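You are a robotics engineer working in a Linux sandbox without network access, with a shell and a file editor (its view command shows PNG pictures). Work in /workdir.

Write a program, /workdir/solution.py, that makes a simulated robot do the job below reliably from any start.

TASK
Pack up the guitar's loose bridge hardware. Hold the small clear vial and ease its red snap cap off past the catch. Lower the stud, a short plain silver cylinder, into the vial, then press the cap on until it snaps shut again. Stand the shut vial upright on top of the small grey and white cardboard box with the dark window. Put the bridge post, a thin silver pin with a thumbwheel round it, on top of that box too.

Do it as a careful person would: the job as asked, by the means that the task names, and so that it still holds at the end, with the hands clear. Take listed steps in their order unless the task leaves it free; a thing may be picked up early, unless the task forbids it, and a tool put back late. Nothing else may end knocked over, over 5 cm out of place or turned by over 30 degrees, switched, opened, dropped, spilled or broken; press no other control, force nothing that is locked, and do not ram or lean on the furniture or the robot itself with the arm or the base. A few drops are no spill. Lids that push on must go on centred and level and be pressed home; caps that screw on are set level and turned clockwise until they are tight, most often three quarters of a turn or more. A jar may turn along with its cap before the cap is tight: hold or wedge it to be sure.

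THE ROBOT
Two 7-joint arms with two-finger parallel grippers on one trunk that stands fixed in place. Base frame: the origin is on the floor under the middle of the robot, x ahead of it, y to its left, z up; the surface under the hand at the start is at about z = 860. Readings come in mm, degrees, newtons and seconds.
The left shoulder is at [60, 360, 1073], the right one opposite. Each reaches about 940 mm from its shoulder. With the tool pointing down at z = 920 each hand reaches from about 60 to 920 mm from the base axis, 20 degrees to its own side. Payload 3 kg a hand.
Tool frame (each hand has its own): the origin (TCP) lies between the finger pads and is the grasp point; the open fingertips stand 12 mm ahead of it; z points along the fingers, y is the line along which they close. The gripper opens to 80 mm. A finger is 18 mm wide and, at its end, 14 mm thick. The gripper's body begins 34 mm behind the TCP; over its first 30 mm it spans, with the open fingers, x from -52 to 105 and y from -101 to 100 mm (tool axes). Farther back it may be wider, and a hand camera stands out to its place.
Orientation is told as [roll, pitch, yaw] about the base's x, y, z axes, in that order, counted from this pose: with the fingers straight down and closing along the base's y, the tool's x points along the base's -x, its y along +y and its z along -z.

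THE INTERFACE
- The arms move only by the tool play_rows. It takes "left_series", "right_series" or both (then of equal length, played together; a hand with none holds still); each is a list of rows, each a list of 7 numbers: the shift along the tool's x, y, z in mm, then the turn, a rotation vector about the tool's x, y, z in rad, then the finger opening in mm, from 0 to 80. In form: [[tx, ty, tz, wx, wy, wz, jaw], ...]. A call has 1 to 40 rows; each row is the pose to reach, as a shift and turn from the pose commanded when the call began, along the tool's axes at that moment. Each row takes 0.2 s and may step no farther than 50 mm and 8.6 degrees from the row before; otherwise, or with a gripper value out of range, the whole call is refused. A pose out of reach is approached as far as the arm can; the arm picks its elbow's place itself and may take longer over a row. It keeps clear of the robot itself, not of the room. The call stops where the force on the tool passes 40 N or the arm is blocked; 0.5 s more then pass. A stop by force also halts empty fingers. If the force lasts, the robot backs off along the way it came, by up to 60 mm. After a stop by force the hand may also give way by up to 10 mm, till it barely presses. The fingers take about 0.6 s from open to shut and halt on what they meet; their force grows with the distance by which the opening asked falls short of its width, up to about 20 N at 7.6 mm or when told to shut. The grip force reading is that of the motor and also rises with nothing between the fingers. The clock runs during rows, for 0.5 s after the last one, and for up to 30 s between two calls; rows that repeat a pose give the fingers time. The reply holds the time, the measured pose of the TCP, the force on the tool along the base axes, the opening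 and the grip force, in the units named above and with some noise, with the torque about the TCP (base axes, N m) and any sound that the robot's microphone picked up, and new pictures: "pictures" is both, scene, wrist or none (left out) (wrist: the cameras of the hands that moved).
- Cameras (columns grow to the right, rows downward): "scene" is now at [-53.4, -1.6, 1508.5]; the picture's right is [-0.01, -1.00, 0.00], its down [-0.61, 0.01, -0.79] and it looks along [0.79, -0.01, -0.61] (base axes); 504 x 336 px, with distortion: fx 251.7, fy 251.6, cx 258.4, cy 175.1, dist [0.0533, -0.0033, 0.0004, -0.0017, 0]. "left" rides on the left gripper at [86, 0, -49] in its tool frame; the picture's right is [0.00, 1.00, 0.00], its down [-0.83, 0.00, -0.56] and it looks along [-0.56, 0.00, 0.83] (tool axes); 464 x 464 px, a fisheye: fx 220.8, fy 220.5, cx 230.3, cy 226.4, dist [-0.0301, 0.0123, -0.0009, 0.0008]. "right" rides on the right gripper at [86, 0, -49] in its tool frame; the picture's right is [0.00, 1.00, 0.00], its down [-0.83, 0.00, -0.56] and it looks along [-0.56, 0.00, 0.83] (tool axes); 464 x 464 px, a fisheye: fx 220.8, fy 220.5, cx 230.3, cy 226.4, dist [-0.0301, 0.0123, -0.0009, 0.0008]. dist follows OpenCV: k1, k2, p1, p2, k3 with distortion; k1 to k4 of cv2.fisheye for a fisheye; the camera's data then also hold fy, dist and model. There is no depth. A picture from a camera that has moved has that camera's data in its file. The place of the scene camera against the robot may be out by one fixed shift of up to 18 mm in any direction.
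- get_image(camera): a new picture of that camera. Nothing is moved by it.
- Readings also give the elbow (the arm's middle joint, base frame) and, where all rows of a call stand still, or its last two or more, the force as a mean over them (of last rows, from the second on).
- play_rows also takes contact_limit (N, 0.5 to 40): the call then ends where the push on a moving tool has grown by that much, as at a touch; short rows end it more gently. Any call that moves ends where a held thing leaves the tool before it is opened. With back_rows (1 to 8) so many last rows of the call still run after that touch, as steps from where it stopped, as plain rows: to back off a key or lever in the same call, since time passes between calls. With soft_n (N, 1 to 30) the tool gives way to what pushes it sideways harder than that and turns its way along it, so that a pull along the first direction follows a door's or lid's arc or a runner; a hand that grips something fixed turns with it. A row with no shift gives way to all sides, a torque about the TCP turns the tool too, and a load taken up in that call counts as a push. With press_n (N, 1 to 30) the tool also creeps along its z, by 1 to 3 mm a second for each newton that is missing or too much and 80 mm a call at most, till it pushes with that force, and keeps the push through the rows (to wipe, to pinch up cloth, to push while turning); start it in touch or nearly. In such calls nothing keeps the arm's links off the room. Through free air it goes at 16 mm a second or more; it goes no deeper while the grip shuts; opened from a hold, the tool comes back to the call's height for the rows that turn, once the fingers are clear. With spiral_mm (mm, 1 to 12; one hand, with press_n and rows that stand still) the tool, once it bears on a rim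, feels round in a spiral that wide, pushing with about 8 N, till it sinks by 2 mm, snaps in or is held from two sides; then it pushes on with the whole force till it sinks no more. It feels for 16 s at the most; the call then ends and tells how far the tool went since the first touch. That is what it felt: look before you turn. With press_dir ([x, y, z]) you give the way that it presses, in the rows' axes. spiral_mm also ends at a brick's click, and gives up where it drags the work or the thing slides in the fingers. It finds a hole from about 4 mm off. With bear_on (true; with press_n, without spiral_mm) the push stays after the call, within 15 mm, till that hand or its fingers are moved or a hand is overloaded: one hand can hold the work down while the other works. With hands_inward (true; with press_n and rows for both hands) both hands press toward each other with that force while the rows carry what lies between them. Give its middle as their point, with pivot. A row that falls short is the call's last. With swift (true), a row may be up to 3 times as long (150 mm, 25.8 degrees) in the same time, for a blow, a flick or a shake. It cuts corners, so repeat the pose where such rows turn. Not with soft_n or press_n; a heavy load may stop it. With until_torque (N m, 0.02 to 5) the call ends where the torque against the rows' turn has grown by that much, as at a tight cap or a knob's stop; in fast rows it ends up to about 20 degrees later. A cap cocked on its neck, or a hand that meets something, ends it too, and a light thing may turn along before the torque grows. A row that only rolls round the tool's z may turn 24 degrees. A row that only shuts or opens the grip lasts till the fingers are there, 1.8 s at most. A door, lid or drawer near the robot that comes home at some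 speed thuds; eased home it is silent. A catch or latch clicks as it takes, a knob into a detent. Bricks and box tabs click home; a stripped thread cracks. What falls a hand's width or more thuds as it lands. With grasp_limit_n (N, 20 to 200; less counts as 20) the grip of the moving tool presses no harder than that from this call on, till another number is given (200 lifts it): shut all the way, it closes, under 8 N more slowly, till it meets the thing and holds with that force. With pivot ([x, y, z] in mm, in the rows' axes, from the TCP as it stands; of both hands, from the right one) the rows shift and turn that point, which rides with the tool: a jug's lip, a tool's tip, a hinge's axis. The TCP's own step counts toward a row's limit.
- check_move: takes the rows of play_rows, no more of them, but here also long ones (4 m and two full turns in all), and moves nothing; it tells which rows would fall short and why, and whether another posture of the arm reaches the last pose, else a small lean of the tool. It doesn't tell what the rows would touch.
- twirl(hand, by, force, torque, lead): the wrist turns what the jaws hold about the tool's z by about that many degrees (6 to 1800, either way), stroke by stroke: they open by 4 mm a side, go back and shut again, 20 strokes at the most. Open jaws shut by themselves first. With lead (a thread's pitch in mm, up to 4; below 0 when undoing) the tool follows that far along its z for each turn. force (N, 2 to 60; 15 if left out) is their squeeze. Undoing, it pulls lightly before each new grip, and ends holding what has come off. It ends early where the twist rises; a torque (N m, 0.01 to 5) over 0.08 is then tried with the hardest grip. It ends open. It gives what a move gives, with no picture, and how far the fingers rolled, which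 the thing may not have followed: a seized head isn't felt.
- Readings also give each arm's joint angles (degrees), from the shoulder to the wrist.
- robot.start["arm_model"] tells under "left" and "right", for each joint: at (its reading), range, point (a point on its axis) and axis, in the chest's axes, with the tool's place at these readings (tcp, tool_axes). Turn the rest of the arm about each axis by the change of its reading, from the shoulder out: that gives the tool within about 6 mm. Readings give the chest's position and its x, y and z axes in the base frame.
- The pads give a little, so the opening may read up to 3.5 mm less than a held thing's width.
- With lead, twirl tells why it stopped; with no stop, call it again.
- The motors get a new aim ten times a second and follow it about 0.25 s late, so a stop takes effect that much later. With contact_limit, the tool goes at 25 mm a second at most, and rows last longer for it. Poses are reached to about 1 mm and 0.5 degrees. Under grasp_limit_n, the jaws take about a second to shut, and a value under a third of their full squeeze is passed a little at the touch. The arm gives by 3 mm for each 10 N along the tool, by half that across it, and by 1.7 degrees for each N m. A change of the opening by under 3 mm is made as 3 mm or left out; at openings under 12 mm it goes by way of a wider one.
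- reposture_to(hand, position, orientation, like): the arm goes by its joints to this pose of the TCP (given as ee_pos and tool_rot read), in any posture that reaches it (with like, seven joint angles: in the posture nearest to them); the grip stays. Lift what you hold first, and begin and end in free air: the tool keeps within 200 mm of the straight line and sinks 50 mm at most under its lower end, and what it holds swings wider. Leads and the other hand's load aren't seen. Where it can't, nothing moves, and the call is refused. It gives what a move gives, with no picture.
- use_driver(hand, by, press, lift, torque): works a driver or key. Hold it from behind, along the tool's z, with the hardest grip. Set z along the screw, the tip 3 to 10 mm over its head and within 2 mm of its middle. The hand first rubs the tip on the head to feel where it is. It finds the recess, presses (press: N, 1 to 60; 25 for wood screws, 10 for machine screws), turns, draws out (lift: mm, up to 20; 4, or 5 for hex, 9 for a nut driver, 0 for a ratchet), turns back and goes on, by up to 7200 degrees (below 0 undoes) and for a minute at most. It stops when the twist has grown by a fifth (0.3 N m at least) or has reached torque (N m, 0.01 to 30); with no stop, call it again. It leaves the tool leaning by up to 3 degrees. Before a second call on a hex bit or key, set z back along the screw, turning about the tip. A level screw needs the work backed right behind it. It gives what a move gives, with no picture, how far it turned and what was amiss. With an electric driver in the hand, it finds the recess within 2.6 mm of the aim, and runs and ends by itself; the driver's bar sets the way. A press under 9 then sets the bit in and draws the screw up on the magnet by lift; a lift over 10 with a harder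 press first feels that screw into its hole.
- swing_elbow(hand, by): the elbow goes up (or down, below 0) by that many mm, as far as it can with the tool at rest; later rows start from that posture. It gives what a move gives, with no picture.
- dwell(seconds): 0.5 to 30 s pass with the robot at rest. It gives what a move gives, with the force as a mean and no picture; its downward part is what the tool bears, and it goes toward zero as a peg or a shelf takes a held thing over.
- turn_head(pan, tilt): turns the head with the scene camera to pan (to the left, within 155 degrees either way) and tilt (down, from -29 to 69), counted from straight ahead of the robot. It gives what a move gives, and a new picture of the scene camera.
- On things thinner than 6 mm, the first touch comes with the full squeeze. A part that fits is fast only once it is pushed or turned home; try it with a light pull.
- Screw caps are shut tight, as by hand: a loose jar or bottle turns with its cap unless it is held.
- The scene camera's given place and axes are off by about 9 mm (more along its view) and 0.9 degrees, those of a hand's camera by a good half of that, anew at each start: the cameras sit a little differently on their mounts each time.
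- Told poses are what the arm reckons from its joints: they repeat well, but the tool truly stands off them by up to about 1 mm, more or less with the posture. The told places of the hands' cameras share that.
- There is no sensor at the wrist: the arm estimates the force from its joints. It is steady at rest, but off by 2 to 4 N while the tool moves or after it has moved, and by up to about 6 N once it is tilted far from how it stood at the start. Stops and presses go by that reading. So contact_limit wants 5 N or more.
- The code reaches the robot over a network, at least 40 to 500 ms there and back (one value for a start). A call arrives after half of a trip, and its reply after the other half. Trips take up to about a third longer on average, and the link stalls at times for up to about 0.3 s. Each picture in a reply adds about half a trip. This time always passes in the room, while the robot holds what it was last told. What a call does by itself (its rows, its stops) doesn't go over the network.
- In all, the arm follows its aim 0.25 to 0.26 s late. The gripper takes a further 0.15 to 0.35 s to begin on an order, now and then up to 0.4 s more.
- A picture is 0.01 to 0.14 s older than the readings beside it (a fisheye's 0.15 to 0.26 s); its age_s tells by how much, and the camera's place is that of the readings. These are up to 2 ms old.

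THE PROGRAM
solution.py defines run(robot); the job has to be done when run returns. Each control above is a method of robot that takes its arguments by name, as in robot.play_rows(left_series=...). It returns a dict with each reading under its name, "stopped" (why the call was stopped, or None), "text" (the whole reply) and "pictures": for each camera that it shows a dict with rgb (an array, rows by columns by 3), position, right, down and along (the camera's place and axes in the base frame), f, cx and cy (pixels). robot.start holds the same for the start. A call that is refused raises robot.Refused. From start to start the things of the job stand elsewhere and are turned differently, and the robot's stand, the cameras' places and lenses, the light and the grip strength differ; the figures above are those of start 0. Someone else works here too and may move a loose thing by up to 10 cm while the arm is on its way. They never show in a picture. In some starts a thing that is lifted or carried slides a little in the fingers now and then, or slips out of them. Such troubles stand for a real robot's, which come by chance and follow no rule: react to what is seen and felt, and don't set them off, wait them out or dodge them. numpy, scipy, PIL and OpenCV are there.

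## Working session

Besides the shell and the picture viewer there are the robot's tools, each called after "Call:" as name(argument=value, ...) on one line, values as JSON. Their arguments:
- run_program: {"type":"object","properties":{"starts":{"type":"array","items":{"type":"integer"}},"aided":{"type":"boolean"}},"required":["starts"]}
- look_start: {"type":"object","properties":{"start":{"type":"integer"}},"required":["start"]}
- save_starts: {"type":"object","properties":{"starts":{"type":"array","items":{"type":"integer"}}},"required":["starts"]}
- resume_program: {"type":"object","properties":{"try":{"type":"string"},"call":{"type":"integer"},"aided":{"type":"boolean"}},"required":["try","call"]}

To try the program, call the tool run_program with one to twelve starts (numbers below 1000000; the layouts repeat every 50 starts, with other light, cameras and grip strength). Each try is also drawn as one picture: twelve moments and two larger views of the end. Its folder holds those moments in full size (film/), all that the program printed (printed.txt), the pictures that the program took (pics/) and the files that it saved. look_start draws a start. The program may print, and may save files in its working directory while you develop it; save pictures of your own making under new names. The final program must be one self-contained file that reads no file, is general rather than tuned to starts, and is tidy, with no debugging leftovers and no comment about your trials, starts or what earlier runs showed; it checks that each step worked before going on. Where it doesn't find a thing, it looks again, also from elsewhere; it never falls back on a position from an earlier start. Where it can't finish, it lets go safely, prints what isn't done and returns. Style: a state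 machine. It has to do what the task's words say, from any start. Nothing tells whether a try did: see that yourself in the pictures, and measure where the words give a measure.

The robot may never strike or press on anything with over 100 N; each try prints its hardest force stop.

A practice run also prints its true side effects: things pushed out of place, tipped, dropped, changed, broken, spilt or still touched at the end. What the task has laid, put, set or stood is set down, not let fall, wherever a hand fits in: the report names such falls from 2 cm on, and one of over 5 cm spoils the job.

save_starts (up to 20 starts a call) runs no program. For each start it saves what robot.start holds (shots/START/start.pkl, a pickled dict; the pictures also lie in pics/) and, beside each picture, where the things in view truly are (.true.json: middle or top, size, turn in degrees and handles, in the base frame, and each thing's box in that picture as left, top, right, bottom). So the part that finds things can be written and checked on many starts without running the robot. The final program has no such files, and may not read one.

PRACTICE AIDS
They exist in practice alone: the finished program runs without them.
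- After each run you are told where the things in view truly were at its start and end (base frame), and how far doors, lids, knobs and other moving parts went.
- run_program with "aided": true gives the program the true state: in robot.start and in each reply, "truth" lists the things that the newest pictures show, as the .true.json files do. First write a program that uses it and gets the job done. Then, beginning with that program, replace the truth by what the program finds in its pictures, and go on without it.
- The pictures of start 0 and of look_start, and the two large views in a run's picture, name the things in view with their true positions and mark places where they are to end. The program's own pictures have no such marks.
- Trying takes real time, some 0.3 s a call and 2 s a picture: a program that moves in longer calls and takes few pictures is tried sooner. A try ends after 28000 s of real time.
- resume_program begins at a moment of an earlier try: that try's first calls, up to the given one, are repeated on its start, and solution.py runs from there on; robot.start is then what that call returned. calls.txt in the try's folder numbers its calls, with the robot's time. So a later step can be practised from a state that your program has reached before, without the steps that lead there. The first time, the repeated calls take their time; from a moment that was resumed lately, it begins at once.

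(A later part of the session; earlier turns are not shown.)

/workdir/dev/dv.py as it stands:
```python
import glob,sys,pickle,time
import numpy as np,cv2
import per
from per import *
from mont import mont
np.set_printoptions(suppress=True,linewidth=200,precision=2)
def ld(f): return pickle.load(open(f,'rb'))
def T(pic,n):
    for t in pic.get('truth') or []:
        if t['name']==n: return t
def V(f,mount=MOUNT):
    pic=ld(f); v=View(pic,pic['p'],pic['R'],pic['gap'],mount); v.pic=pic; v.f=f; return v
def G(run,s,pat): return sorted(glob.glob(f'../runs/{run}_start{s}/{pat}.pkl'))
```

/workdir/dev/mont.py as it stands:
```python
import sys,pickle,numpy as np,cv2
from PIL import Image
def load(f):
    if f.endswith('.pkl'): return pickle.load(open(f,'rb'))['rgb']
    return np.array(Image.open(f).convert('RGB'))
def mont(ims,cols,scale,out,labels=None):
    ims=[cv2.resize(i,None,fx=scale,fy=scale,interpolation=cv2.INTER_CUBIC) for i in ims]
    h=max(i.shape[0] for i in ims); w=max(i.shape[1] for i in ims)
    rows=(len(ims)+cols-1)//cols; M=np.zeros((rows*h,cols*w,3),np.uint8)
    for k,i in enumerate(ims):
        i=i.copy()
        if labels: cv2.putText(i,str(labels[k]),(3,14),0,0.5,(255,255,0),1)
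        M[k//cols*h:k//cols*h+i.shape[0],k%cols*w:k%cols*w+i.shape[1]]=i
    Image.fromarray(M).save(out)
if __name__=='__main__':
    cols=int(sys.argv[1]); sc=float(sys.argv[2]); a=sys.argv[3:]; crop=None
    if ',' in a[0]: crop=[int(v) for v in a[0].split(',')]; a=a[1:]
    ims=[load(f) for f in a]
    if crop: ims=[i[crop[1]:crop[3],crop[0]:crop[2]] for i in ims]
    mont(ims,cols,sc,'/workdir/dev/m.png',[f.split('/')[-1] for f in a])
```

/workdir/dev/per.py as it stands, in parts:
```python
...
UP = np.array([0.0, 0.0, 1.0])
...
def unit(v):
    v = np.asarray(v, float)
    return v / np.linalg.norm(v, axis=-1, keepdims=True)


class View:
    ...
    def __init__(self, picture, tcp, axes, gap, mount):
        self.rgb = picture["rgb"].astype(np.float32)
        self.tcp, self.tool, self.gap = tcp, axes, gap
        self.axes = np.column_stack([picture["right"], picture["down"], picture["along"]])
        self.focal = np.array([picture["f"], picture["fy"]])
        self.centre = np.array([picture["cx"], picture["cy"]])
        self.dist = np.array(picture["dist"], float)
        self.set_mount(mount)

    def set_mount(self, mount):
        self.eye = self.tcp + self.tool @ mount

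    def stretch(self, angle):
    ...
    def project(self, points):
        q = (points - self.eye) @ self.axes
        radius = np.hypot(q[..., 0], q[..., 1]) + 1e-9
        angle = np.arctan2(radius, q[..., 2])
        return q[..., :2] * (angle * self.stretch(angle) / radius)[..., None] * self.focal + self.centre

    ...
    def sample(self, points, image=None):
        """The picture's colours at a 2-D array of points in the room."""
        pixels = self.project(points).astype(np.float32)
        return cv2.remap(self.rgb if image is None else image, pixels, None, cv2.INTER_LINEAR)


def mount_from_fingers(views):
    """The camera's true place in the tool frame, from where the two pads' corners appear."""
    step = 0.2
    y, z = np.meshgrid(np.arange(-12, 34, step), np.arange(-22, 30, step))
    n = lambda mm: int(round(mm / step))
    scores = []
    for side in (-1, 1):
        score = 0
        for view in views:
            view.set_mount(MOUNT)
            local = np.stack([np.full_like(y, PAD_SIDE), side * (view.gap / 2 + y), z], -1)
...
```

View /workdir/dev/m.png

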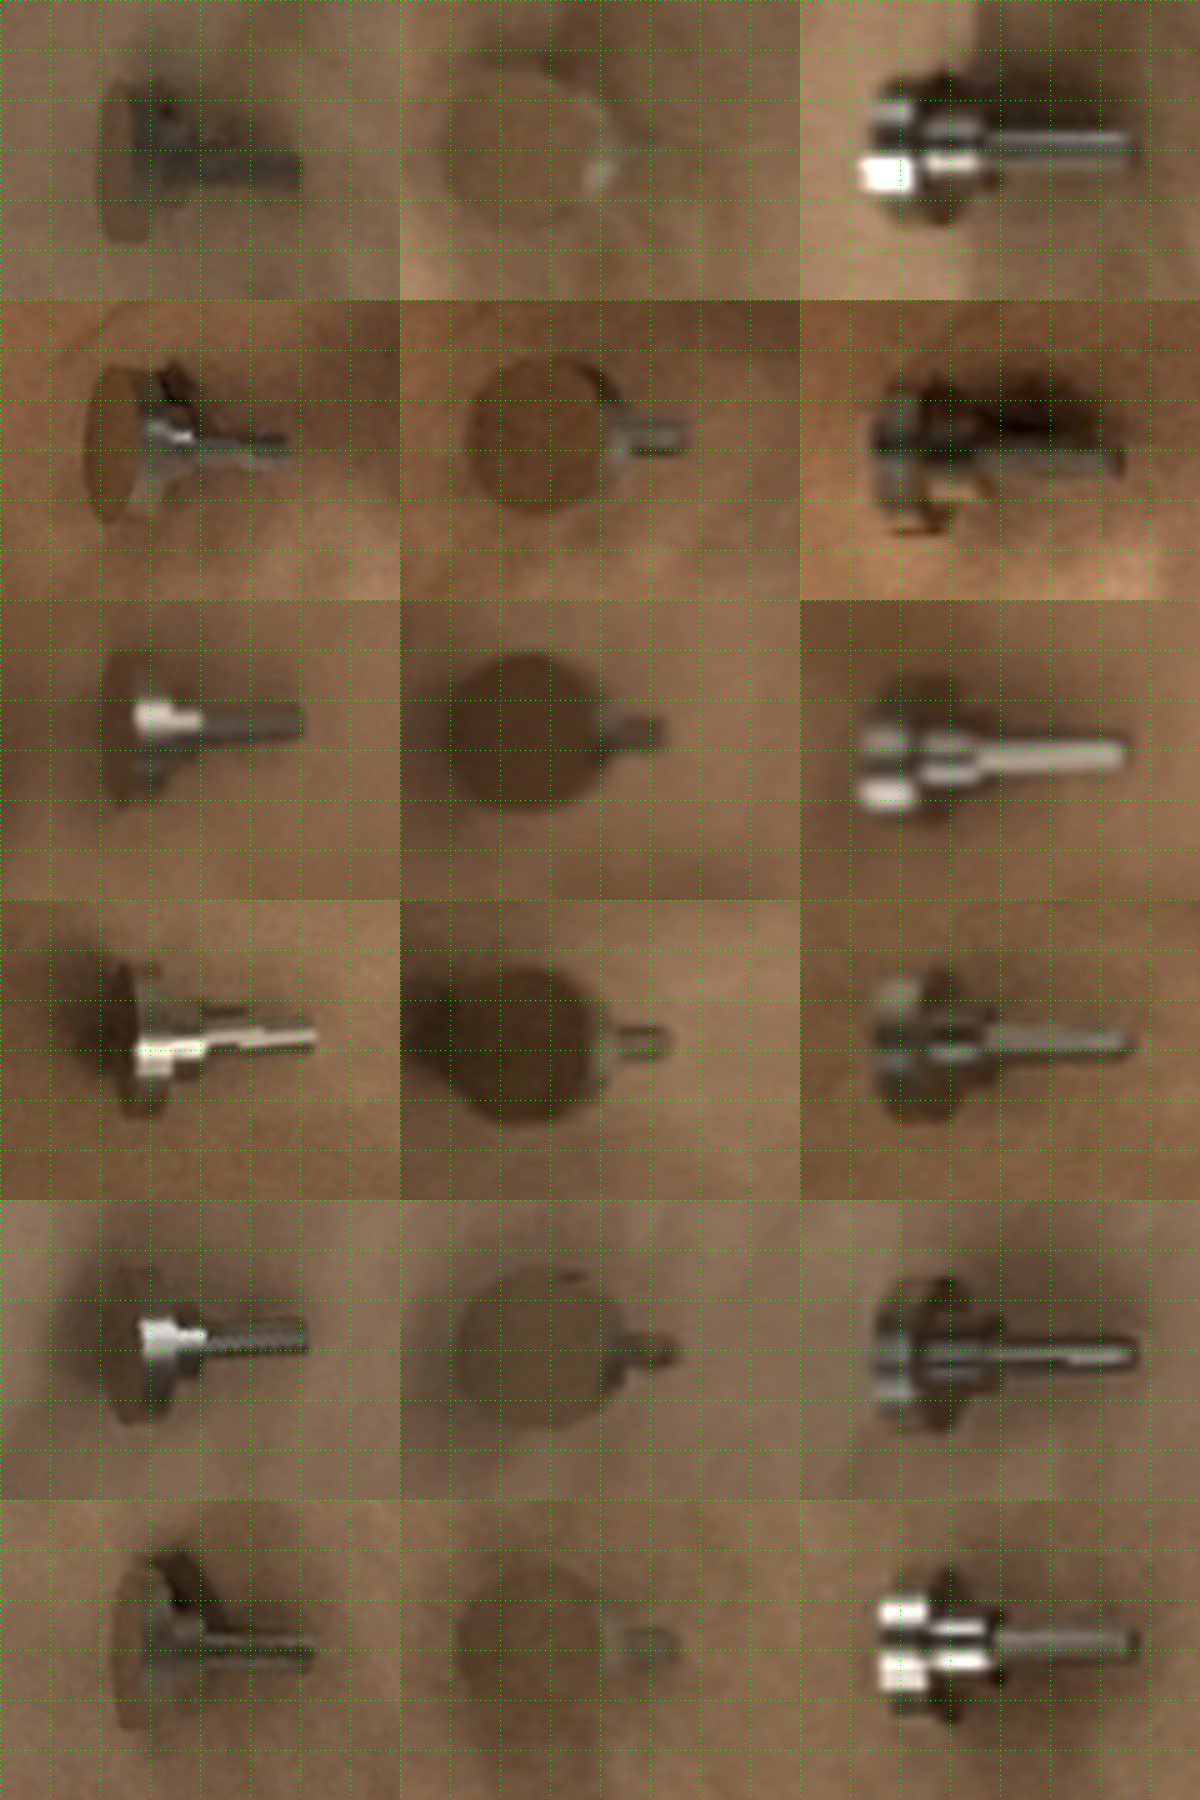

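```bash
cd /workdir/dev; python3 - <<'E'
s=open('per.py').read()
s=s.replace('''

def mount_from_fingers''','''
    def sees(self, points):
        """Which points lie inside the fisheye's circle and clear of the hand's own fingers."""
        d = (points - self.eye) @ self.tool
        past_fingers = d[..., 2] > -0.86 * d[..., 0]
        return past_fingers & (np.linalg.norm(self.project(points) - self.centre, axis=-1) < 222)


def mount_from_fingers''')
s+='''

def heading(degrees):
    return np.array([math.cos(math.radians(degrees)), math.sin(math.radians(degrees)), 0.0])


def level_grid(centre, half, step):
    """Points of a level square round centre; columns run along x and rows along y."""
    ticks = np.arange(-round(half / step), round(half / step) + 1) * step
    x, y = np.meshgrid(centre[0] + ticks, centre[1] + ticks)
    return np.stack([x, y, np.full_like(x, centre[2])], -1)


def cylinder(axis, start, end, diameter):
    """Points on the two rims of a cylinder that runs from start to end along axis."""
    a = unit(np.cross(axis, [0.3, 0.5, 0.8]))
    t = np.linspace(0, 2 * np.pi, 28, endpoint=False)[:, None]
    rim = diameter / 2 * (np.cos(t) * a + np.sin(t) * np.cross(axis, a))
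    return np.vstack([rim + axis * start, rim + axis * end])


def post_parts(axis):
    return [(cylinder(axis, -1.75, 1.75, 15.3), 0.45), (cylinder(axis, 1.75, 5.3, 7.0), 1.0),
            (cylinder(axis, 5.3, 17.5, 3.7), 1.0)]


def lean(yaw, down):
    return heading(yaw) * math.cos(math.radians(down)) - UP * math.sin(math.radians(down))


def edge_cue(layers, step, full):
    """Strength and direction of edges, as the cosine and sine of twice their angle."""
    dy, dx = np.gradient(cv2.GaussianBlur(layers, (0, 0), 0.45 / step).reshape(*layers.shape[:2], -1), step, axis=(0, 1))
    power = (dx * dx + dy * dy).sum(-1) + 1e-9
    gain = np.tanh(np.sqrt(power) / full) / power
    return (dx * dx - dy * dy).sum(-1) * gain, (2 * dx * dy).sum(-1) * gain


def metal_cue(rgb, step):
    """Bare metal is greyer than the wood round it, or darker without the deeper hue of a stain."""
    ground = cv2.medianBlur(rgb.astype(np.uint8), int(20 / step) * 2 + 1).astype(np.float32)
    change = np.log(cv2.GaussianBlur(rgb, (0, 0), 0.5 / step) + 10) - np.log(ground + 10)
    grey, light = change[..., 2] - change[..., 0], change.mean(-1)
    tone = np.tanh((grey + 0.5 * np.maximum(-light, 0)) / 0.25)
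    logs = np.log(rgb + 10)
    return np.dstack([tone, *edge_cue(np.dstack([logs.mean(-1), logs[..., 2] - logs[..., 0]]), step, 0.1)])


def red_cue(rgb, step):
    """Red, also where a highlight turns it pink."""
    red = (rgb[..., 0] + rgb[..., 2] - 2 * rgb[..., 1]) / (rgb[..., 0] + 15)
    return np.dstack([np.tanh(np.maximum(red - 0.1, 0) / 0.3), *edge_cue(red, step, 0.2)])


def stencil(parts, eye, step, half):
    """How a thing made of convex parts shows from eye on the level plane through its origin."""
    size = 2 * round(half / step) + 1
    body, whole = np.zeros((2, size, size), np.float32)
    for points, weight in parts:
        flat = eye[:2] + (points - eye)[:, :2] * (eye[2] / (eye[2] - points[:, 2]))[:, None]
        hull = cv2.convexHull(np.round((flat / step + size // 2) * 3 + 1).astype(np.int32))
        fine = cv2.fillConvexPoly(np.zeros((size * 3, size * 3), np.float32), hull, 1.0)
        mask = cv2.resize(fine, (size, size), interpolation=cv2.INTER_AREA)
        body, whole = np.maximum(body, mask * weight), np.maximum(whole, mask)
    ring = np.maximum(np.minimum(4 * cv2.GaussianBlur(whole, (0, 0), 3 / step), 1) - 2 * cv2.GaussianBlur(whole, (0, 0), 0.5 / step), 0)
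    cos, sin = edge_cue(body, step, 2.0)
    length = np.hypot(cos, sin).sum()
    return np.dstack([body / body.sum() - ring / ring.sum(), cos / length, sin / length]).astype(np.float32) / 2


def match(views, around, reach, shapes, cue, step=0.5):
    """Best (score, place, index) of the shapes within reach of a point, over all the views."""
    half = max(np.linalg.norm(points, axis=1).max() for points, _ in shapes[0]) * 1.3 + 6
    half = round(half / step) * step
    grid = level_grid(around, reach + half, step)
    total = 0
    for view in views:
        cues = cue(view.sample(grid), step).astype(np.float32)
        total = total + np.array([cv2.matchTemplate(cues, stencil(parts, view.eye - around, step, half), cv2.TM_CCORR)
                                  for parts in shapes])
    k, i, j = np.unravel_index(np.argmax(total), total.shape)
    edge = round(half / step)
    return total[k, i, j] / len(views), grid[i + edge, j + edge], k
'''
open('per.py','w').write(s)
E
cat > t6.py <<'E'
from dv import *
M=ld('mounts.pkl')
CAP=[[(cylinder(UP,-6,6,24.4),1)]]
STUD=[[(cylinder(UP,-0.5,0,13.6),1),(cylinder(UP,-16,0,13.6),0.25)]]
POST=[post_parts(lean(y,18)) for y in range(0,360,10)]
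E={}
def add(k,*v): E.setdefault(k,[]).append(np.hstack(v))
for s in range(7,19):
    for f in G('009',s,'*'):
        tag=f.split('/')[-1][:-4]; h=ld(f)['hand']; v=V(f,M[s,h])
        if 'cap' in tag:
            c=np.array(T(v.pic,'red vial cap')['centre']); sc,p,k=match([v],c+[3,-2,0],10,CAP,red_cue); add(tag,sc,(v.tool.T@(p-c))[:2],(p-c)[:2])
        if 'stud' in tag or 'box' in tag:
            c=np.array(T(v.pic,'tailpiece stud')['centre'])+[0,0,8]; sc,p,k=match([v],c+[3,-2,0],20,STUD,metal_cue); add(tag,sc,(v.tool.T@(p-c))[:2],(p-c)[:2])
        if 'post' in tag:
            t=T(v.pic,'bridge post'); c=np.array(t['centre']); c[2]=867.9; u=heading(t['yaw']); t0=time.time()
            sc,p,k=match([v],c+[3,-2,0],20,POST,metal_cue); add(tag,sc,(p-c)@u,(p-c)@np.cross(UP,u),(k*10-t['yaw']+180)%360-180,time.time()-t0)
for k,e in E.items(): e=np.array(e); print(k.ljust(14),'min',e.min(0),'med',np.median(e,0),'max',e.max(0))
E
python3 t6.py
```

```text
03_capL        min [ 0.7  -0.3  -1.24 -0.5  -0.5 ] med [ 0.75  0.79 -0.21  0.5   0.5 ] max [0.76 1.75 0.98 1.5  1.5 ]
04_capL        min [ 0.75  0.   -1.   -1.    0.  ] med [ 0.78  0.5  -0.25 -0.25  0.5 ] max [0.8 1.5 1.  1.  1.5]
05_capL        min [ 0.76 -0.67 -1.07 -1.   -1.  ] med [ 0.78  0.36 -0.13 -0.5   0.  ] max [0.8  1.07 0.49 0.5  0.5 ]
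06_capL        min [ 0.74 -0.17 -1.58 -0.5  -1.5 ] med [ 0.77  0.68 -0.26  0.   -1.  ] max [0.79 1.58 0.13 1.5  0.  ]
07_post1000    min [ 0.36 -9.58 -2.23 -4.    0.18] med [ 0.48 -6.68  0.94 -2.    0.2 ] max [ 0.51 -3.73  2.08  2.    0.22]
08_post960     min [ 0.36 -8.49 -2.75 -4.    0.17] med [ 0.45 -6.54 -0.17 -1.    0.2 ] max [ 0.51 -4.57  1.96 12.    0.24]
09_post960     min [ 0.41 -7.8  -3.17 -4.    0.19] med [ 0.47 -6.38 -0.72  2.    0.2 ] max [ 0.51 -4.63  1.45  9.    0.22]
10_post930     min [ 0.41 -8.05 -2.31 -4.    0.17] med [ 0.49 -6.77 -0.78  2.    0.2 ] max [ 0.53 -4.89  1.62  9.    0.24]
11_postpre     min [  0.17  -8.02 -11.64  -4.     0.17] med [ 0.28 -6.92 -0.49 -1.    0.2 ] max [  0.37   3.38   0.84 107.     0.22]
12_postpre45   min [   0.25  -19.23   -2.66 -103.      0.17] med [ 0.32 -7.32 -0.17 -1.    0.2 ] max [ 0.41  2.88  3.15 36.    0.21]
13_postpre     min [ 0.46 -8.62 -2.38 -4.    0.17] med [ 0.51 -7.15  0.25 -1.5   0.2 ] max [ 0.63 -6.39  1.25  6.    0.22]
14_posthigh    min [ 0.35 -9.7  -1.93 -4.    0.16] med [ 0.45 -6.83  0.35 -2.    0.2 ] max [ 0.54 -3.64  2.41  2.    0.23]
15_capR        min [ 0.7   0.   -0.26 -2.    0.  ] med [ 0.72  1.22  0.09 -1.    1.  ] max [0.75 2.5  0.83 0.   1.5 ]
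16_capR        min [ 0.74  0.38 -0.77 -2.   -1.  ] med [ 0.77  0.9   0.23 -1.   -0.5 ] max [0.79 1.85 0.9  0.   0.  ]
17_capR        min [ 0.57 -0.43 -1.3   0.   -2.  ] med [ 0.64  0.56 -0.22  0.5  -0.5 ] max [0.79 1.98 0.56 1.5  0.5 ]
18_capR        min [ 0.73  0.47 -1.54  0.    0.  ] med [ 0.75  1.2  -0.28  1.    0.75] max [0.77 1.88 0.68 2.   2.  ]
19_box         min [ 0.58  0.98 -2.84  1.   -1.  ] med [ 0.62  1.78 -0.64  1.5   1.  ] max [0.65 4.05 1.42 3.5  3.5 ]
20_stud990     min [ 0.57  0.32 -1.8   0.5  -1.  ] med [0.6  1.32 0.22 1.25 0.  ] max [0.61 2.32 1.25 2.   2.  ]
21_stud950     min [ 0.41 -0.56 -0.74  0.   -1.5 ] med [ 0.47  0.28  0.75  0.5  -0.5 ] max [0.52 0.93 1.58 1.   1.  ]
22_studpre     min [ 0.47 -0.65 -1.66 -0.5  -1.  ] med [0.52 0.14 0.   0.   0.  ] max [0.53 1.39 1.11 1.5  2.  ]
23_box         min [ 0.66 -0.74 -2.78  0.   -2.5 ] med [ 0.69  1.08 -0.93  1.   -0.5 ] max [0.71 2.51 0.94 3.   1.  ]
```

```bash
cd /workdir/dev; cat >> per.py <<'E'


def spots(views, centre, half, radius, cue, count=6):
    """Places where the cue stands out as a small patch on plain ground, the clearest first."""
    step = 1.25
    grid = level_grid(centre, half, step)
    ticks = np.arange(-round((radius + 18) / step), round((radius + 18) / step) + 1) * step
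    far = np.hypot(*np.meshgrid(ticks, ticks))
    ring = ((far > radius + 7) & (far < radius + 18)).astype(np.float32)
    total, weight = 0, 0.02
    for view in views:
        tone = np.maximum(cue(view.sample(grid), step)[..., 0], 0)
        patch = cv2.GaussianBlur(tone, (0, 0), radius / 2 / step) - 1.5 * cv2.filter2D(tone, -1, ring / ring.sum())
        seen = cv2.erode(view.sees(grid).astype(np.uint8), np.ones((21, 21)))
        sharp = seen * (unit(view.eye - grid)[..., 2] ** 2)
        total, weight = total + patch * sharp, weight + sharp
    score = (total / weight).astype(np.float32)
    peaks = np.argwhere((score == cv2.dilate(score, np.ones((17, 17)))) & (score > 0.06))
    peaks = sorted(peaks, key=lambda ij: -score[tuple(ij)])[:count]
    return [(score[i, j], grid[i, j]) for i, j in peaks]
E
cat > t7.py <<'E'
from dv import *
M=ld('mounts.pkl')
CAP=[[(cylinder(UP,-6,6,24.4),1)]]
STUD=[[(cylinder(UP,-0.5,0,13.6),1),(cylinder(UP,-16,0,13.6),0.25)]]
POST=[post_parts(lean(y,18)) for y in range(0,360,15)]
def test(vs,name,centre,half,rad,cue,shapes):
    c=np.array([T(v.pic,name) for v in vs if T(v.pic,name)][0]['centre']); out=''
    for sc,p in spots(vs,np.array(centre,float),half,rad,cue):
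        ok=[v for v in vs if v.sees(p)]; ok=sorted(ok,key=lambda v:np.linalg.norm(v.eye-p))[:2]
        m=match(ok,p,9,shapes,cue,0.75)[0]
        out+=(' *' if np.linalg.norm((p-c)[:2])<14 else '  ')+f'{sc:.2f}/{m:.2f}'+(f'({p[0]:.0f},{p[1]:.0f})' if m>0.25 and np.linalg.norm((p-c)[:2])>=14 else '')
    return out
for s in range(1,19):
    vs=[V(f,M[s,'left']) for f in (G('009',s,'*surveyL') or G('008',s,'*calL[013]'))]; t0=time.time()
    print(s,'post',test(vs,'bridge post',[560,280,867.9],300,8,metal_cue,POST),' | cap',test(vs,'red vial cap',[560,150,902],350,12,red_cue,CAP),round(time.time()-t0,1))
for s in range(1,19):
    vs=[V(f,M[s,'right']) for f in (G('009',s,'*box') or G('008',s,'*calR[012]'))]
    print(s,'stud',test(vs,'tailpiece stud',[720,-230,876],250,7,metal_cue,STUD))
E
python3 t7.py
```

```text
1 post   0.57/0.24 *0.56/0.37  0.54/0.42(792,-20)  0.40/0.23  0.32/0.32(752,566)  0.32/0.24  | cap  *0.68/0.54  0.11/0.08  0.09/0.05  0.07/0.06  0.07/0.06 1.2
2 post   0.70/0.36(860,401) *0.59/0.39  0.56/0.29(495,104)  0.54/0.33(810,188)  0.45/0.33(818,406)  0.45/0.38(820,580)  | cap  *0.62/0.44  0.10/0.03 1.1
3 post   0.61/0.34(860,401) *0.59/0.41  0.58/0.31(498,104)  0.55/0.35(815,189)  0.49/0.33(819,408)  0.43/0.40(818,580)  | cap  *0.68/0.49  0.11/0.03 1.2
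4 post   0.69/0.36(860,408) *0.61/0.39  0.58/0.30(496,102)  0.53/0.30(794,235)  0.52/0.35(812,189)  0.50/0.35(815,411)  | cap  *0.65/0.45  0.07/0.03 1.2
5 post   0.64/0.31(500,52)  0.60/0.48(768,545) *0.54/0.38  0.52/0.27(800,192)  0.51/0.38(819,531)  0.48/0.23  | cap  *0.61/0.39  0.10/0.03  0.09/0.07 1.1
6 post   0.69/0.37(860,405)  0.60/0.32(791,239)  0.58/0.29(496,104)  0.52/0.35(808,191) *0.48/0.36  0.47/0.32(818,410)  | cap  *0.60/0.43  0.07/0.03 1.1
7 post   0.71/0.35(860,406) *0.52/0.34  0.51/0.24  0.50/0.34(798,245)  0.50/0.31(496,105)  0.47/0.28(656,39)  | cap  *0.84/0.58  0.11/0.06  0.09/0.06  0.08/0.04  0.06/0.05 1.3
8 post   0.63/0.44(341,262)  0.62/0.29(499,50)  0.62/0.36(860,358)  0.59/0.31(774,552) *0.55/0.37  0.49/0.20  | cap  *0.66/0.44  0.07/0.05 1.2
9 post  *0.64/0.39  0.61/0.32(501,49)  0.61/0.30(781,550)  0.60/0.36(860,356)  0.50/0.35(799,192)  0.47/0.39(342,254)  | cap  *0.81/0.54  0.10/0.06  0.08/0.04 1.1
10 post   0.65/0.37(860,404)  0.55/0.35(500,106)  0.52/0.29(660,41)  0.51/0.37(801,245)  0.47/0.32(818,410)  0.45/0.33(854,308)  | cap  *0.75/0.58  0.12/0.06  0.10/0.06  0.10/0.04  0.09/0.05  0.06/0.05 1.2
11 post   0.62/0.38(806,360)  0.59/0.32(819,481)  0.56/0.26(450,50)  0.55/0.24 *0.54/0.33  0.53/0.36(822,164)  | cap  *0.85/0.62  0.10/0.03  0.09/0.07  0.08/0.02  0.08/0.03  0.06/0.03 1.3
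12 post   0.64/0.35(810,356)  0.59/0.31(824,479) *0.59/0.32  0.56/0.26(448,54)  0.54/0.38(822,156)  0.53/0.30(801,256)  | cap  *0.78/0.49 1.1
13 post   0.61/0.35(826,479) *0.61/0.40  0.61/0.38(810,356)  0.54/0.34(842,428)  0.53/0.40(825,158)  0.52/0.25(448,55)  | cap  *0.85/0.57  0.08/0.02  0.07/0.04  0.07/0.05  0.06/0.03  0.06/0.03 1.2
14 post   0.68/0.34(860,454)  0.57/0.32(800,295)  0.49/0.41(348,259)  0.47/0.30(659,90) *0.46/0.44  0.45/0.29(818,461)  | cap  *0.75/0.63  0.14/0.07  0.11/0.04  0.09/0.07 1.2
15 post   0.57/0.31(549,104)  0.56/0.35(860,206) *0.49/0.33  0.42/0.31(849,246)  0.40/0.27(712,39)  0.39/0.26(730,565)  | cap  *0.68/0.56  0.08/0.05  0.08/0.02  0.08/0.05  0.07/0.05  0.07/0.06 1.2
16 post   0.70/0.35(860,409)  0.56/0.31(498,105)  0.55/0.40(344,262)  0.52/0.35(799,249)  0.51/0.29(655,40)  0.48/0.37(674,562)  | cap  *0.73/0.49  0.12/0.05  0.12/0.08  0.11/0.06  0.10/0.06  0.06/0.05 1.2
17 post   0.66/0.36(860,405)  0.57/0.33(499,104)  0.51/0.29(662,36)  0.51/0.33(799,241) *0.48/0.37  0.45/0.33(814,408)  | cap  *0.73/0.49  0.13/0.10  0.08/0.07  0.08/0.05  0.07/0.07  0.06/0.02 1.2
18 post   0.69/0.36(860,404)  0.57/0.33(500,106)  0.51/0.30(659,40)  0.50/0.34(800,246)  0.47/0.31(819,409) *0.45/0.32  | cap  *0.74/0.56  0.10/0.06  0.10/0.07  0.09/0.05  0.08/0.03  0.08/0.04 1.2
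1 stud   0.68/0.40(620,-440)  0.67/0.35(748,-78) *0.62/0.36  0.61/0.29(779,-404)  0.61/0.26(786,-100)  0.60/0.21
2 stud  *0.72/0.50  0.65/0.35(728,-449)  0.60/0.36(692,-129)  0.56/0.31(555,-261)  0.56/0.29(764,-392)  0.55/0.28(714,-341)
3 stud  *0.72/0.51  0.63/0.36(730,-455)  0.61/0.42(694,-132)  0.54/0.32(715,-346)  0.54/0.27(766,-398)  0.53/0.35(748,-42)
4 stud  *0.73/0.51  0.66/0.35(731,-451)  0.58/0.36(694,-131)  0.56/0.36(746,-40)  0.55/0.31(716,-344)  0.55/0.26(768,-394)
5 stud  *0.71/0.39  0.64/0.33(692,-184)  0.60/0.28(658,-20)  0.59/0.22  0.56/0.38(556,-325)  0.53/0.27(768,-440)
6 stud  *0.75/0.52  0.64/0.35(731,-450)  0.61/0.40(692,-130)  0.56/0.29(766,-395)  0.56/0.30(715,-342)  0.55/0.29(556,-265)
7 stud  *0.74/0.63  0.66/0.45(735,-450)  0.61/0.28(796,-320)  0.60/0.37(690,-445)  0.56/0.34(720,-345)  0.54/0.31(659,-169)
8 stud  *0.72/0.61  0.55/0.31(720,-395)  0.55/0.22  0.54/0.32(538,-418)  0.51/0.17  0.51/0.29(664,-224)
9 stud  *0.70/0.58  0.59/0.22  0.56/0.36(720,-394)  0.55/0.30(660,-221)  0.52/0.48(485,-296)  0.51/0.30(541,-416)
10 stud  *0.69/0.56  0.63/0.43(736,-451)  0.57/0.23  0.57/0.36(689,-450)  0.54/0.32(720,-346)  0.51/0.24
11 stud  *0.73/0.61  0.60/0.22  0.55/0.31(669,-395)  0.54/0.24  0.52/0.27(611,-221)  0.51/0.29(931,-104)
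12 stud  *0.71/0.59  0.55/0.21  0.54/0.34(671,-395)  0.49/0.28(724,-442)  0.49/0.18  0.48/0.37(678,-100)
13 stud  *0.72/0.64  0.57/0.30(954,-101)  0.55/0.32(669,-396)  0.52/0.23  0.51/0.29(611,-221)  0.49/0.29(935,-100)
14 stud  *0.71/0.60  0.64/0.42(739,-402)  0.57/0.22  0.56/0.37(691,-401)  0.55/0.34(721,-296)  0.51/0.38(729,-4)
15 stud  *0.72/0.60  0.66/0.44(785,-448)  0.61/0.36(739,-444)  0.59/0.25(846,-320)  0.56/0.35(769,-344)  0.55/0.42(762,20)
16 stud  *0.73/0.64  0.64/0.45(738,-450)  0.60/0.35(691,-448)  0.54/0.33(720,-345)  0.52/0.31(661,-172)  0.50/0.26(774,-392)
17 stud  *0.71/0.54  0.62/0.44(739,-446)  0.59/0.35(692,-445)  0.54/0.18  0.52/0.31(552,-109)  0.52/0.27(721,-344)
18 stud  *0.73/0.58  0.64/0.44(736,-454)  0.58/0.23  0.56/0.34(691,-446)  0.55/0.30(720,-346)  0.50/0.25
```

```bash
cd /workdir/dev; python3 - <<'E'
s=open('per.py').read()
a=s.index('def spots')
s=s[:a]+'''def clutter(view, rgb, step):
    """From 0 on bare wood, stained or shaded, to 1 on anything of another colour or with sharp detail."""
    logs = np.log(cv2.GaussianBlur(rgb, (0, 0), 1.0 / step) + 10)
    warmth = (logs[..., 0] - logs[..., 2]) / view.wood_warmth
    rosy = logs[..., 0] + logs[..., 2] - 2 * logs[..., 1]
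    red = logs[..., 0]
    detail = abs(red - cv2.GaussianBlur(red, (0, 0), 4 / step))
    return np.clip(np.maximum.reduce([(0.7 - warmth) / 0.25, (abs(rosy) - 0.2) / 0.1, (detail - 0.06) / 0.08]), 0, 1)


def spots(views, centre, half, radius, cue, count=6):
    """Places where the cue stands out as a small patch on plain ground, the clearest first."""
    step = 1.25
    grid = level_grid(centre, half, step)
    ticks = np.arange(-round((radius + 20) / step), round((radius + 20) / step) + 1) * step
    far = np.hypot(*np.meshgrid(ticks, ticks))
    ring = ((far > radius + 8) & (far < radius + 20)).astype(np.float32)
    total, weight = 0, 0.02
    for view in views:
        rgb = view.sample(grid)
        tone = np.maximum(cue(rgb, step)[..., 0], 0)
        patch = cv2.GaussianBlur(tone, (0, 0), radius / 2 / step) - cv2.filter2D(tone + clutter(view, rgb, step), -1, ring / ring.sum())
        seen = cv2.erode(view.sees(grid).astype(np.uint8), np.ones((21, 21)))
        sharp = seen * (unit(view.eye - grid)[..., 2] ** 2)
        total, weight = total + patch * sharp, weight + sharp
    score = (total / weight).astype(np.float32)
    peaks = np.argwhere((score == cv2.dilate(score, np.ones((17, 17)))) & (score > 0.06))
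    peaks = sorted(peaks, key=lambda ij: -score[tuple(ij)])[:count]
    return [(score[i, j], grid[i, j]) for i, j in peaks]
'''
s=s.replace('''        self.set_mount(mount)

''','''        self.set_mount(mount)
        logs = np.log(self.rgb[40:290:3, 70:400:3] + 10)
        self.wood_warmth = np.percentile(logs[..., 0] - logs[..., 2], 65)

''',1)
open('per.py','w').write(s)
E
python3 t7.py | sed 's/| cap/\n      cap/' | grep -v '   cap'
cat > t8.py <<'E'
from dv import *
M=ld('mounts.pkl'); ims=[]
for s in (8,9,12,14):
    for f,c,h in ((G('009',s,'01*')[0],[560,280,867],'left'),(G('009',s,'19*')[0],[720,-230,867],'right')):
        v=V(f,M[s,h]); P=level_grid(np.array(c),250,1.25); im=v.sample(P); ims+=[im.astype(np.uint8),np.dstack([(clutter(v,im,1.25)*255).astype(np.uint8)]*3)]; print(v.wood_warmth)
mont(ims,4,1,'m.png')
E
python3 t8.py
```

```text
1 post  *0.60/0.37  0.50/0.40(791,-20)  0.49/0.23  0.31/0.19  0.25/0.18  0.24/0.24  
2 post  *0.63/0.39  0.58/0.36(860,402)  0.50/0.29(494,105)  0.38/0.33(818,406)  0.36/0.21  0.32/0.29(528,546)  
3 post  *0.65/0.41  0.51/0.34(860,401)  0.50/0.31(498,104)  0.39/0.33(819,408)  0.33/0.31(528,545)  0.33/0.21  
4 post  *0.64/0.39  0.54/0.36(860,408)  0.51/0.30(495,104)  0.41/0.36(816,410)  0.36/0.22  0.31/0.26(524,546)  
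5 post   0.60/0.31(499,55) *0.50/0.39  0.37/0.22  0.36/0.26(476,532)  0.33/0.22  0.33/0.35(812,361)  
6 post   0.57/0.37(860,405) *0.52/0.36  0.52/0.29(496,105)  0.36/0.31(789,239)  0.35/0.21  0.34/0.32(818,411)  
7 post   0.57/0.35(860,406) *0.55/0.34  0.47/0.35(676,561)  0.44/0.31(496,105)  0.37/0.32(816,409)  0.36/0.13  
8 post  *0.59/0.37  0.56/0.29(499,51)  0.48/0.36(860,358)  0.40/0.39(675,566)  0.37/0.14  0.36/0.35(675,536)  
9 post  *0.68/0.39  0.54/0.32(501,49)  0.44/0.36(860,356)  0.39/0.36(812,356)  0.37/0.22  0.36/0.26(476,532)  
10 post   0.56/0.37(860,405)  0.48/0.35(500,106) *0.43/0.40  0.41/0.32(819,410)  0.38/0.16  0.37/0.31(679,565)  
11 post  *0.56/0.33  0.55/0.30(838,428)  0.52/0.26(450,51)  0.42/0.36(824,164)  0.40/0.25(625,510)  0.40/0.29(425,531)  
12 post  *0.61/0.32  0.56/0.28(840,426)  0.52/0.26(448,55)  0.42/0.42(628,538)  0.42/0.43(628,568)  0.40/0.33(629,512)  
13 post  *0.64/0.40  0.53/0.34(842,429)  0.45/0.25(449,56)  0.40/0.32(860,398)  0.39/0.31(428,535)  0.37/0.25(766,358)  
14 post   0.56/0.34(860,455) *0.48/0.44  0.38/0.17  0.36/0.29(818,461)  0.31/0.25  0.29/0.17  
15 post  *0.53/0.33  0.50/0.31(549,104)  0.38/0.35(860,206)  0.34/0.31(572,545)  0.33/0.20  0.32/0.26(729,565)  
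16 post   0.57/0.35(860,409) *0.51/0.39  0.48/0.37(674,562)  0.48/0.31(496,105)  0.38/0.30(815,412)  0.33/0.29(520,544)  
17 post   0.53/0.36(860,405) *0.52/0.37  0.49/0.33(499,104)  0.37/0.33(815,408)  0.34/0.15  0.33/0.30(816,376)  
18 post   0.58/0.36(860,404)  0.50/0.33(499,106) *0.48/0.32  0.40/0.32(680,562)  0.39/0.31(819,409)  0.35/0.16  
1 stud  *0.63/0.35  0.42/0.29(780,-401)  0.37/0.35(748,-79)  0.36/0.26(786,-101)  0.36/0.29(835,-8)  0.32/0.29(816,-342)
2 stud  *0.75/0.50  0.50/0.35(726,-449)  0.34/0.28(761,-399)  0.30/0.26(671,-59)  0.27/0.36(692,-130)  0.24/0.37(749,-38)
3 stud  *0.74/0.51  0.47/0.36(729,-456)  0.34/0.27(766,-400)  0.25/0.22  0.25/0.05  0.24/0.42(694,-132)
4 stud  *0.75/0.51  0.55/0.35(731,-451)  0.35/0.26(768,-396)  0.32/0.36(748,-38)  0.32/0.04  0.30/0.24
5 stud  *0.73/0.39  0.47/0.29(514,20)  0.44/0.05  0.37/0.28(658,-19)  0.30/0.33(691,-184)  0.26/0.07
6 stud  *0.77/0.52  0.45/0.35(730,-451)  0.30/0.29(768,-394)  0.29/0.24  0.27/0.40(692,-131)  0.24/0.30(715,-340)
7 stud  *0.74/0.64  0.47/0.45(735,-450)  0.29/0.31(771,-395)  0.28/0.28(676,-54)  0.28/0.21  0.25/0.28(798,-320)
8 stud  *0.72/0.61  0.43/0.20  0.39/0.33(665,-16)  0.30/0.31(551,-159)  0.30/0.24  0.27/0.17
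9 stud  *0.71/0.58  0.40/0.18  0.36/0.28(661,-16)  0.34/0.31(772,-446)  0.34/0.28(505,-146)  0.28/0.22
10 stud  *0.69/0.56  0.49/0.43(736,-451)  0.35/0.27(774,-396)  0.34/0.19  0.34/0.26(552,-114)  0.31/0.28(680,-49)
11 stud  *0.73/0.61  0.38/0.22  0.37/0.28(616,-21)  0.30/0.29(626,-111)  0.27/0.29(932,-102)  0.26/0.20
12 stud  *0.70/0.59  0.34/0.28(722,-446)  0.31/0.20  0.29/0.22  0.29/0.22  0.29/0.24
13 stud  *0.71/0.64  0.37/0.29(615,-20)  0.33/0.31(952,-101)  0.32/0.23  0.31/0.24  0.24/0.23
14 stud  *0.71/0.60  0.51/0.42(739,-401)  0.42/0.18  0.36/0.28(775,-346)  0.29/0.24  0.27/0.22
15 stud  *0.72/0.60  0.49/0.45(784,-449)  0.28/0.41(764,20)  0.28/0.26(821,-394)  0.26/0.25(848,-320)  0.25/0.26(600,-106)
16 stud  *0.73/0.64  0.47/0.45(736,-451)  0.29/0.28(676,-50)  0.23/0.25(775,-392)  0.22/0.29(549,-111)  0.20/0.12
17 stud  *0.70/0.54  0.45/0.44(739,-446)  0.34/0.31(552,-109)  0.33/0.29(680,-44)  0.28/0.30(776,-391)  0.25/0.13
18 stud  *0.72/0.58  0.51/0.44(736,-452)  0.33/0.25(772,-400)  0.31/0.29(679,-54)  0.28/0.24  0.26/0.23
0.33024168
0.42255974
0.48701477
0.36699867
0.4085183
0.33157587
0.46864414
0.4700036
```

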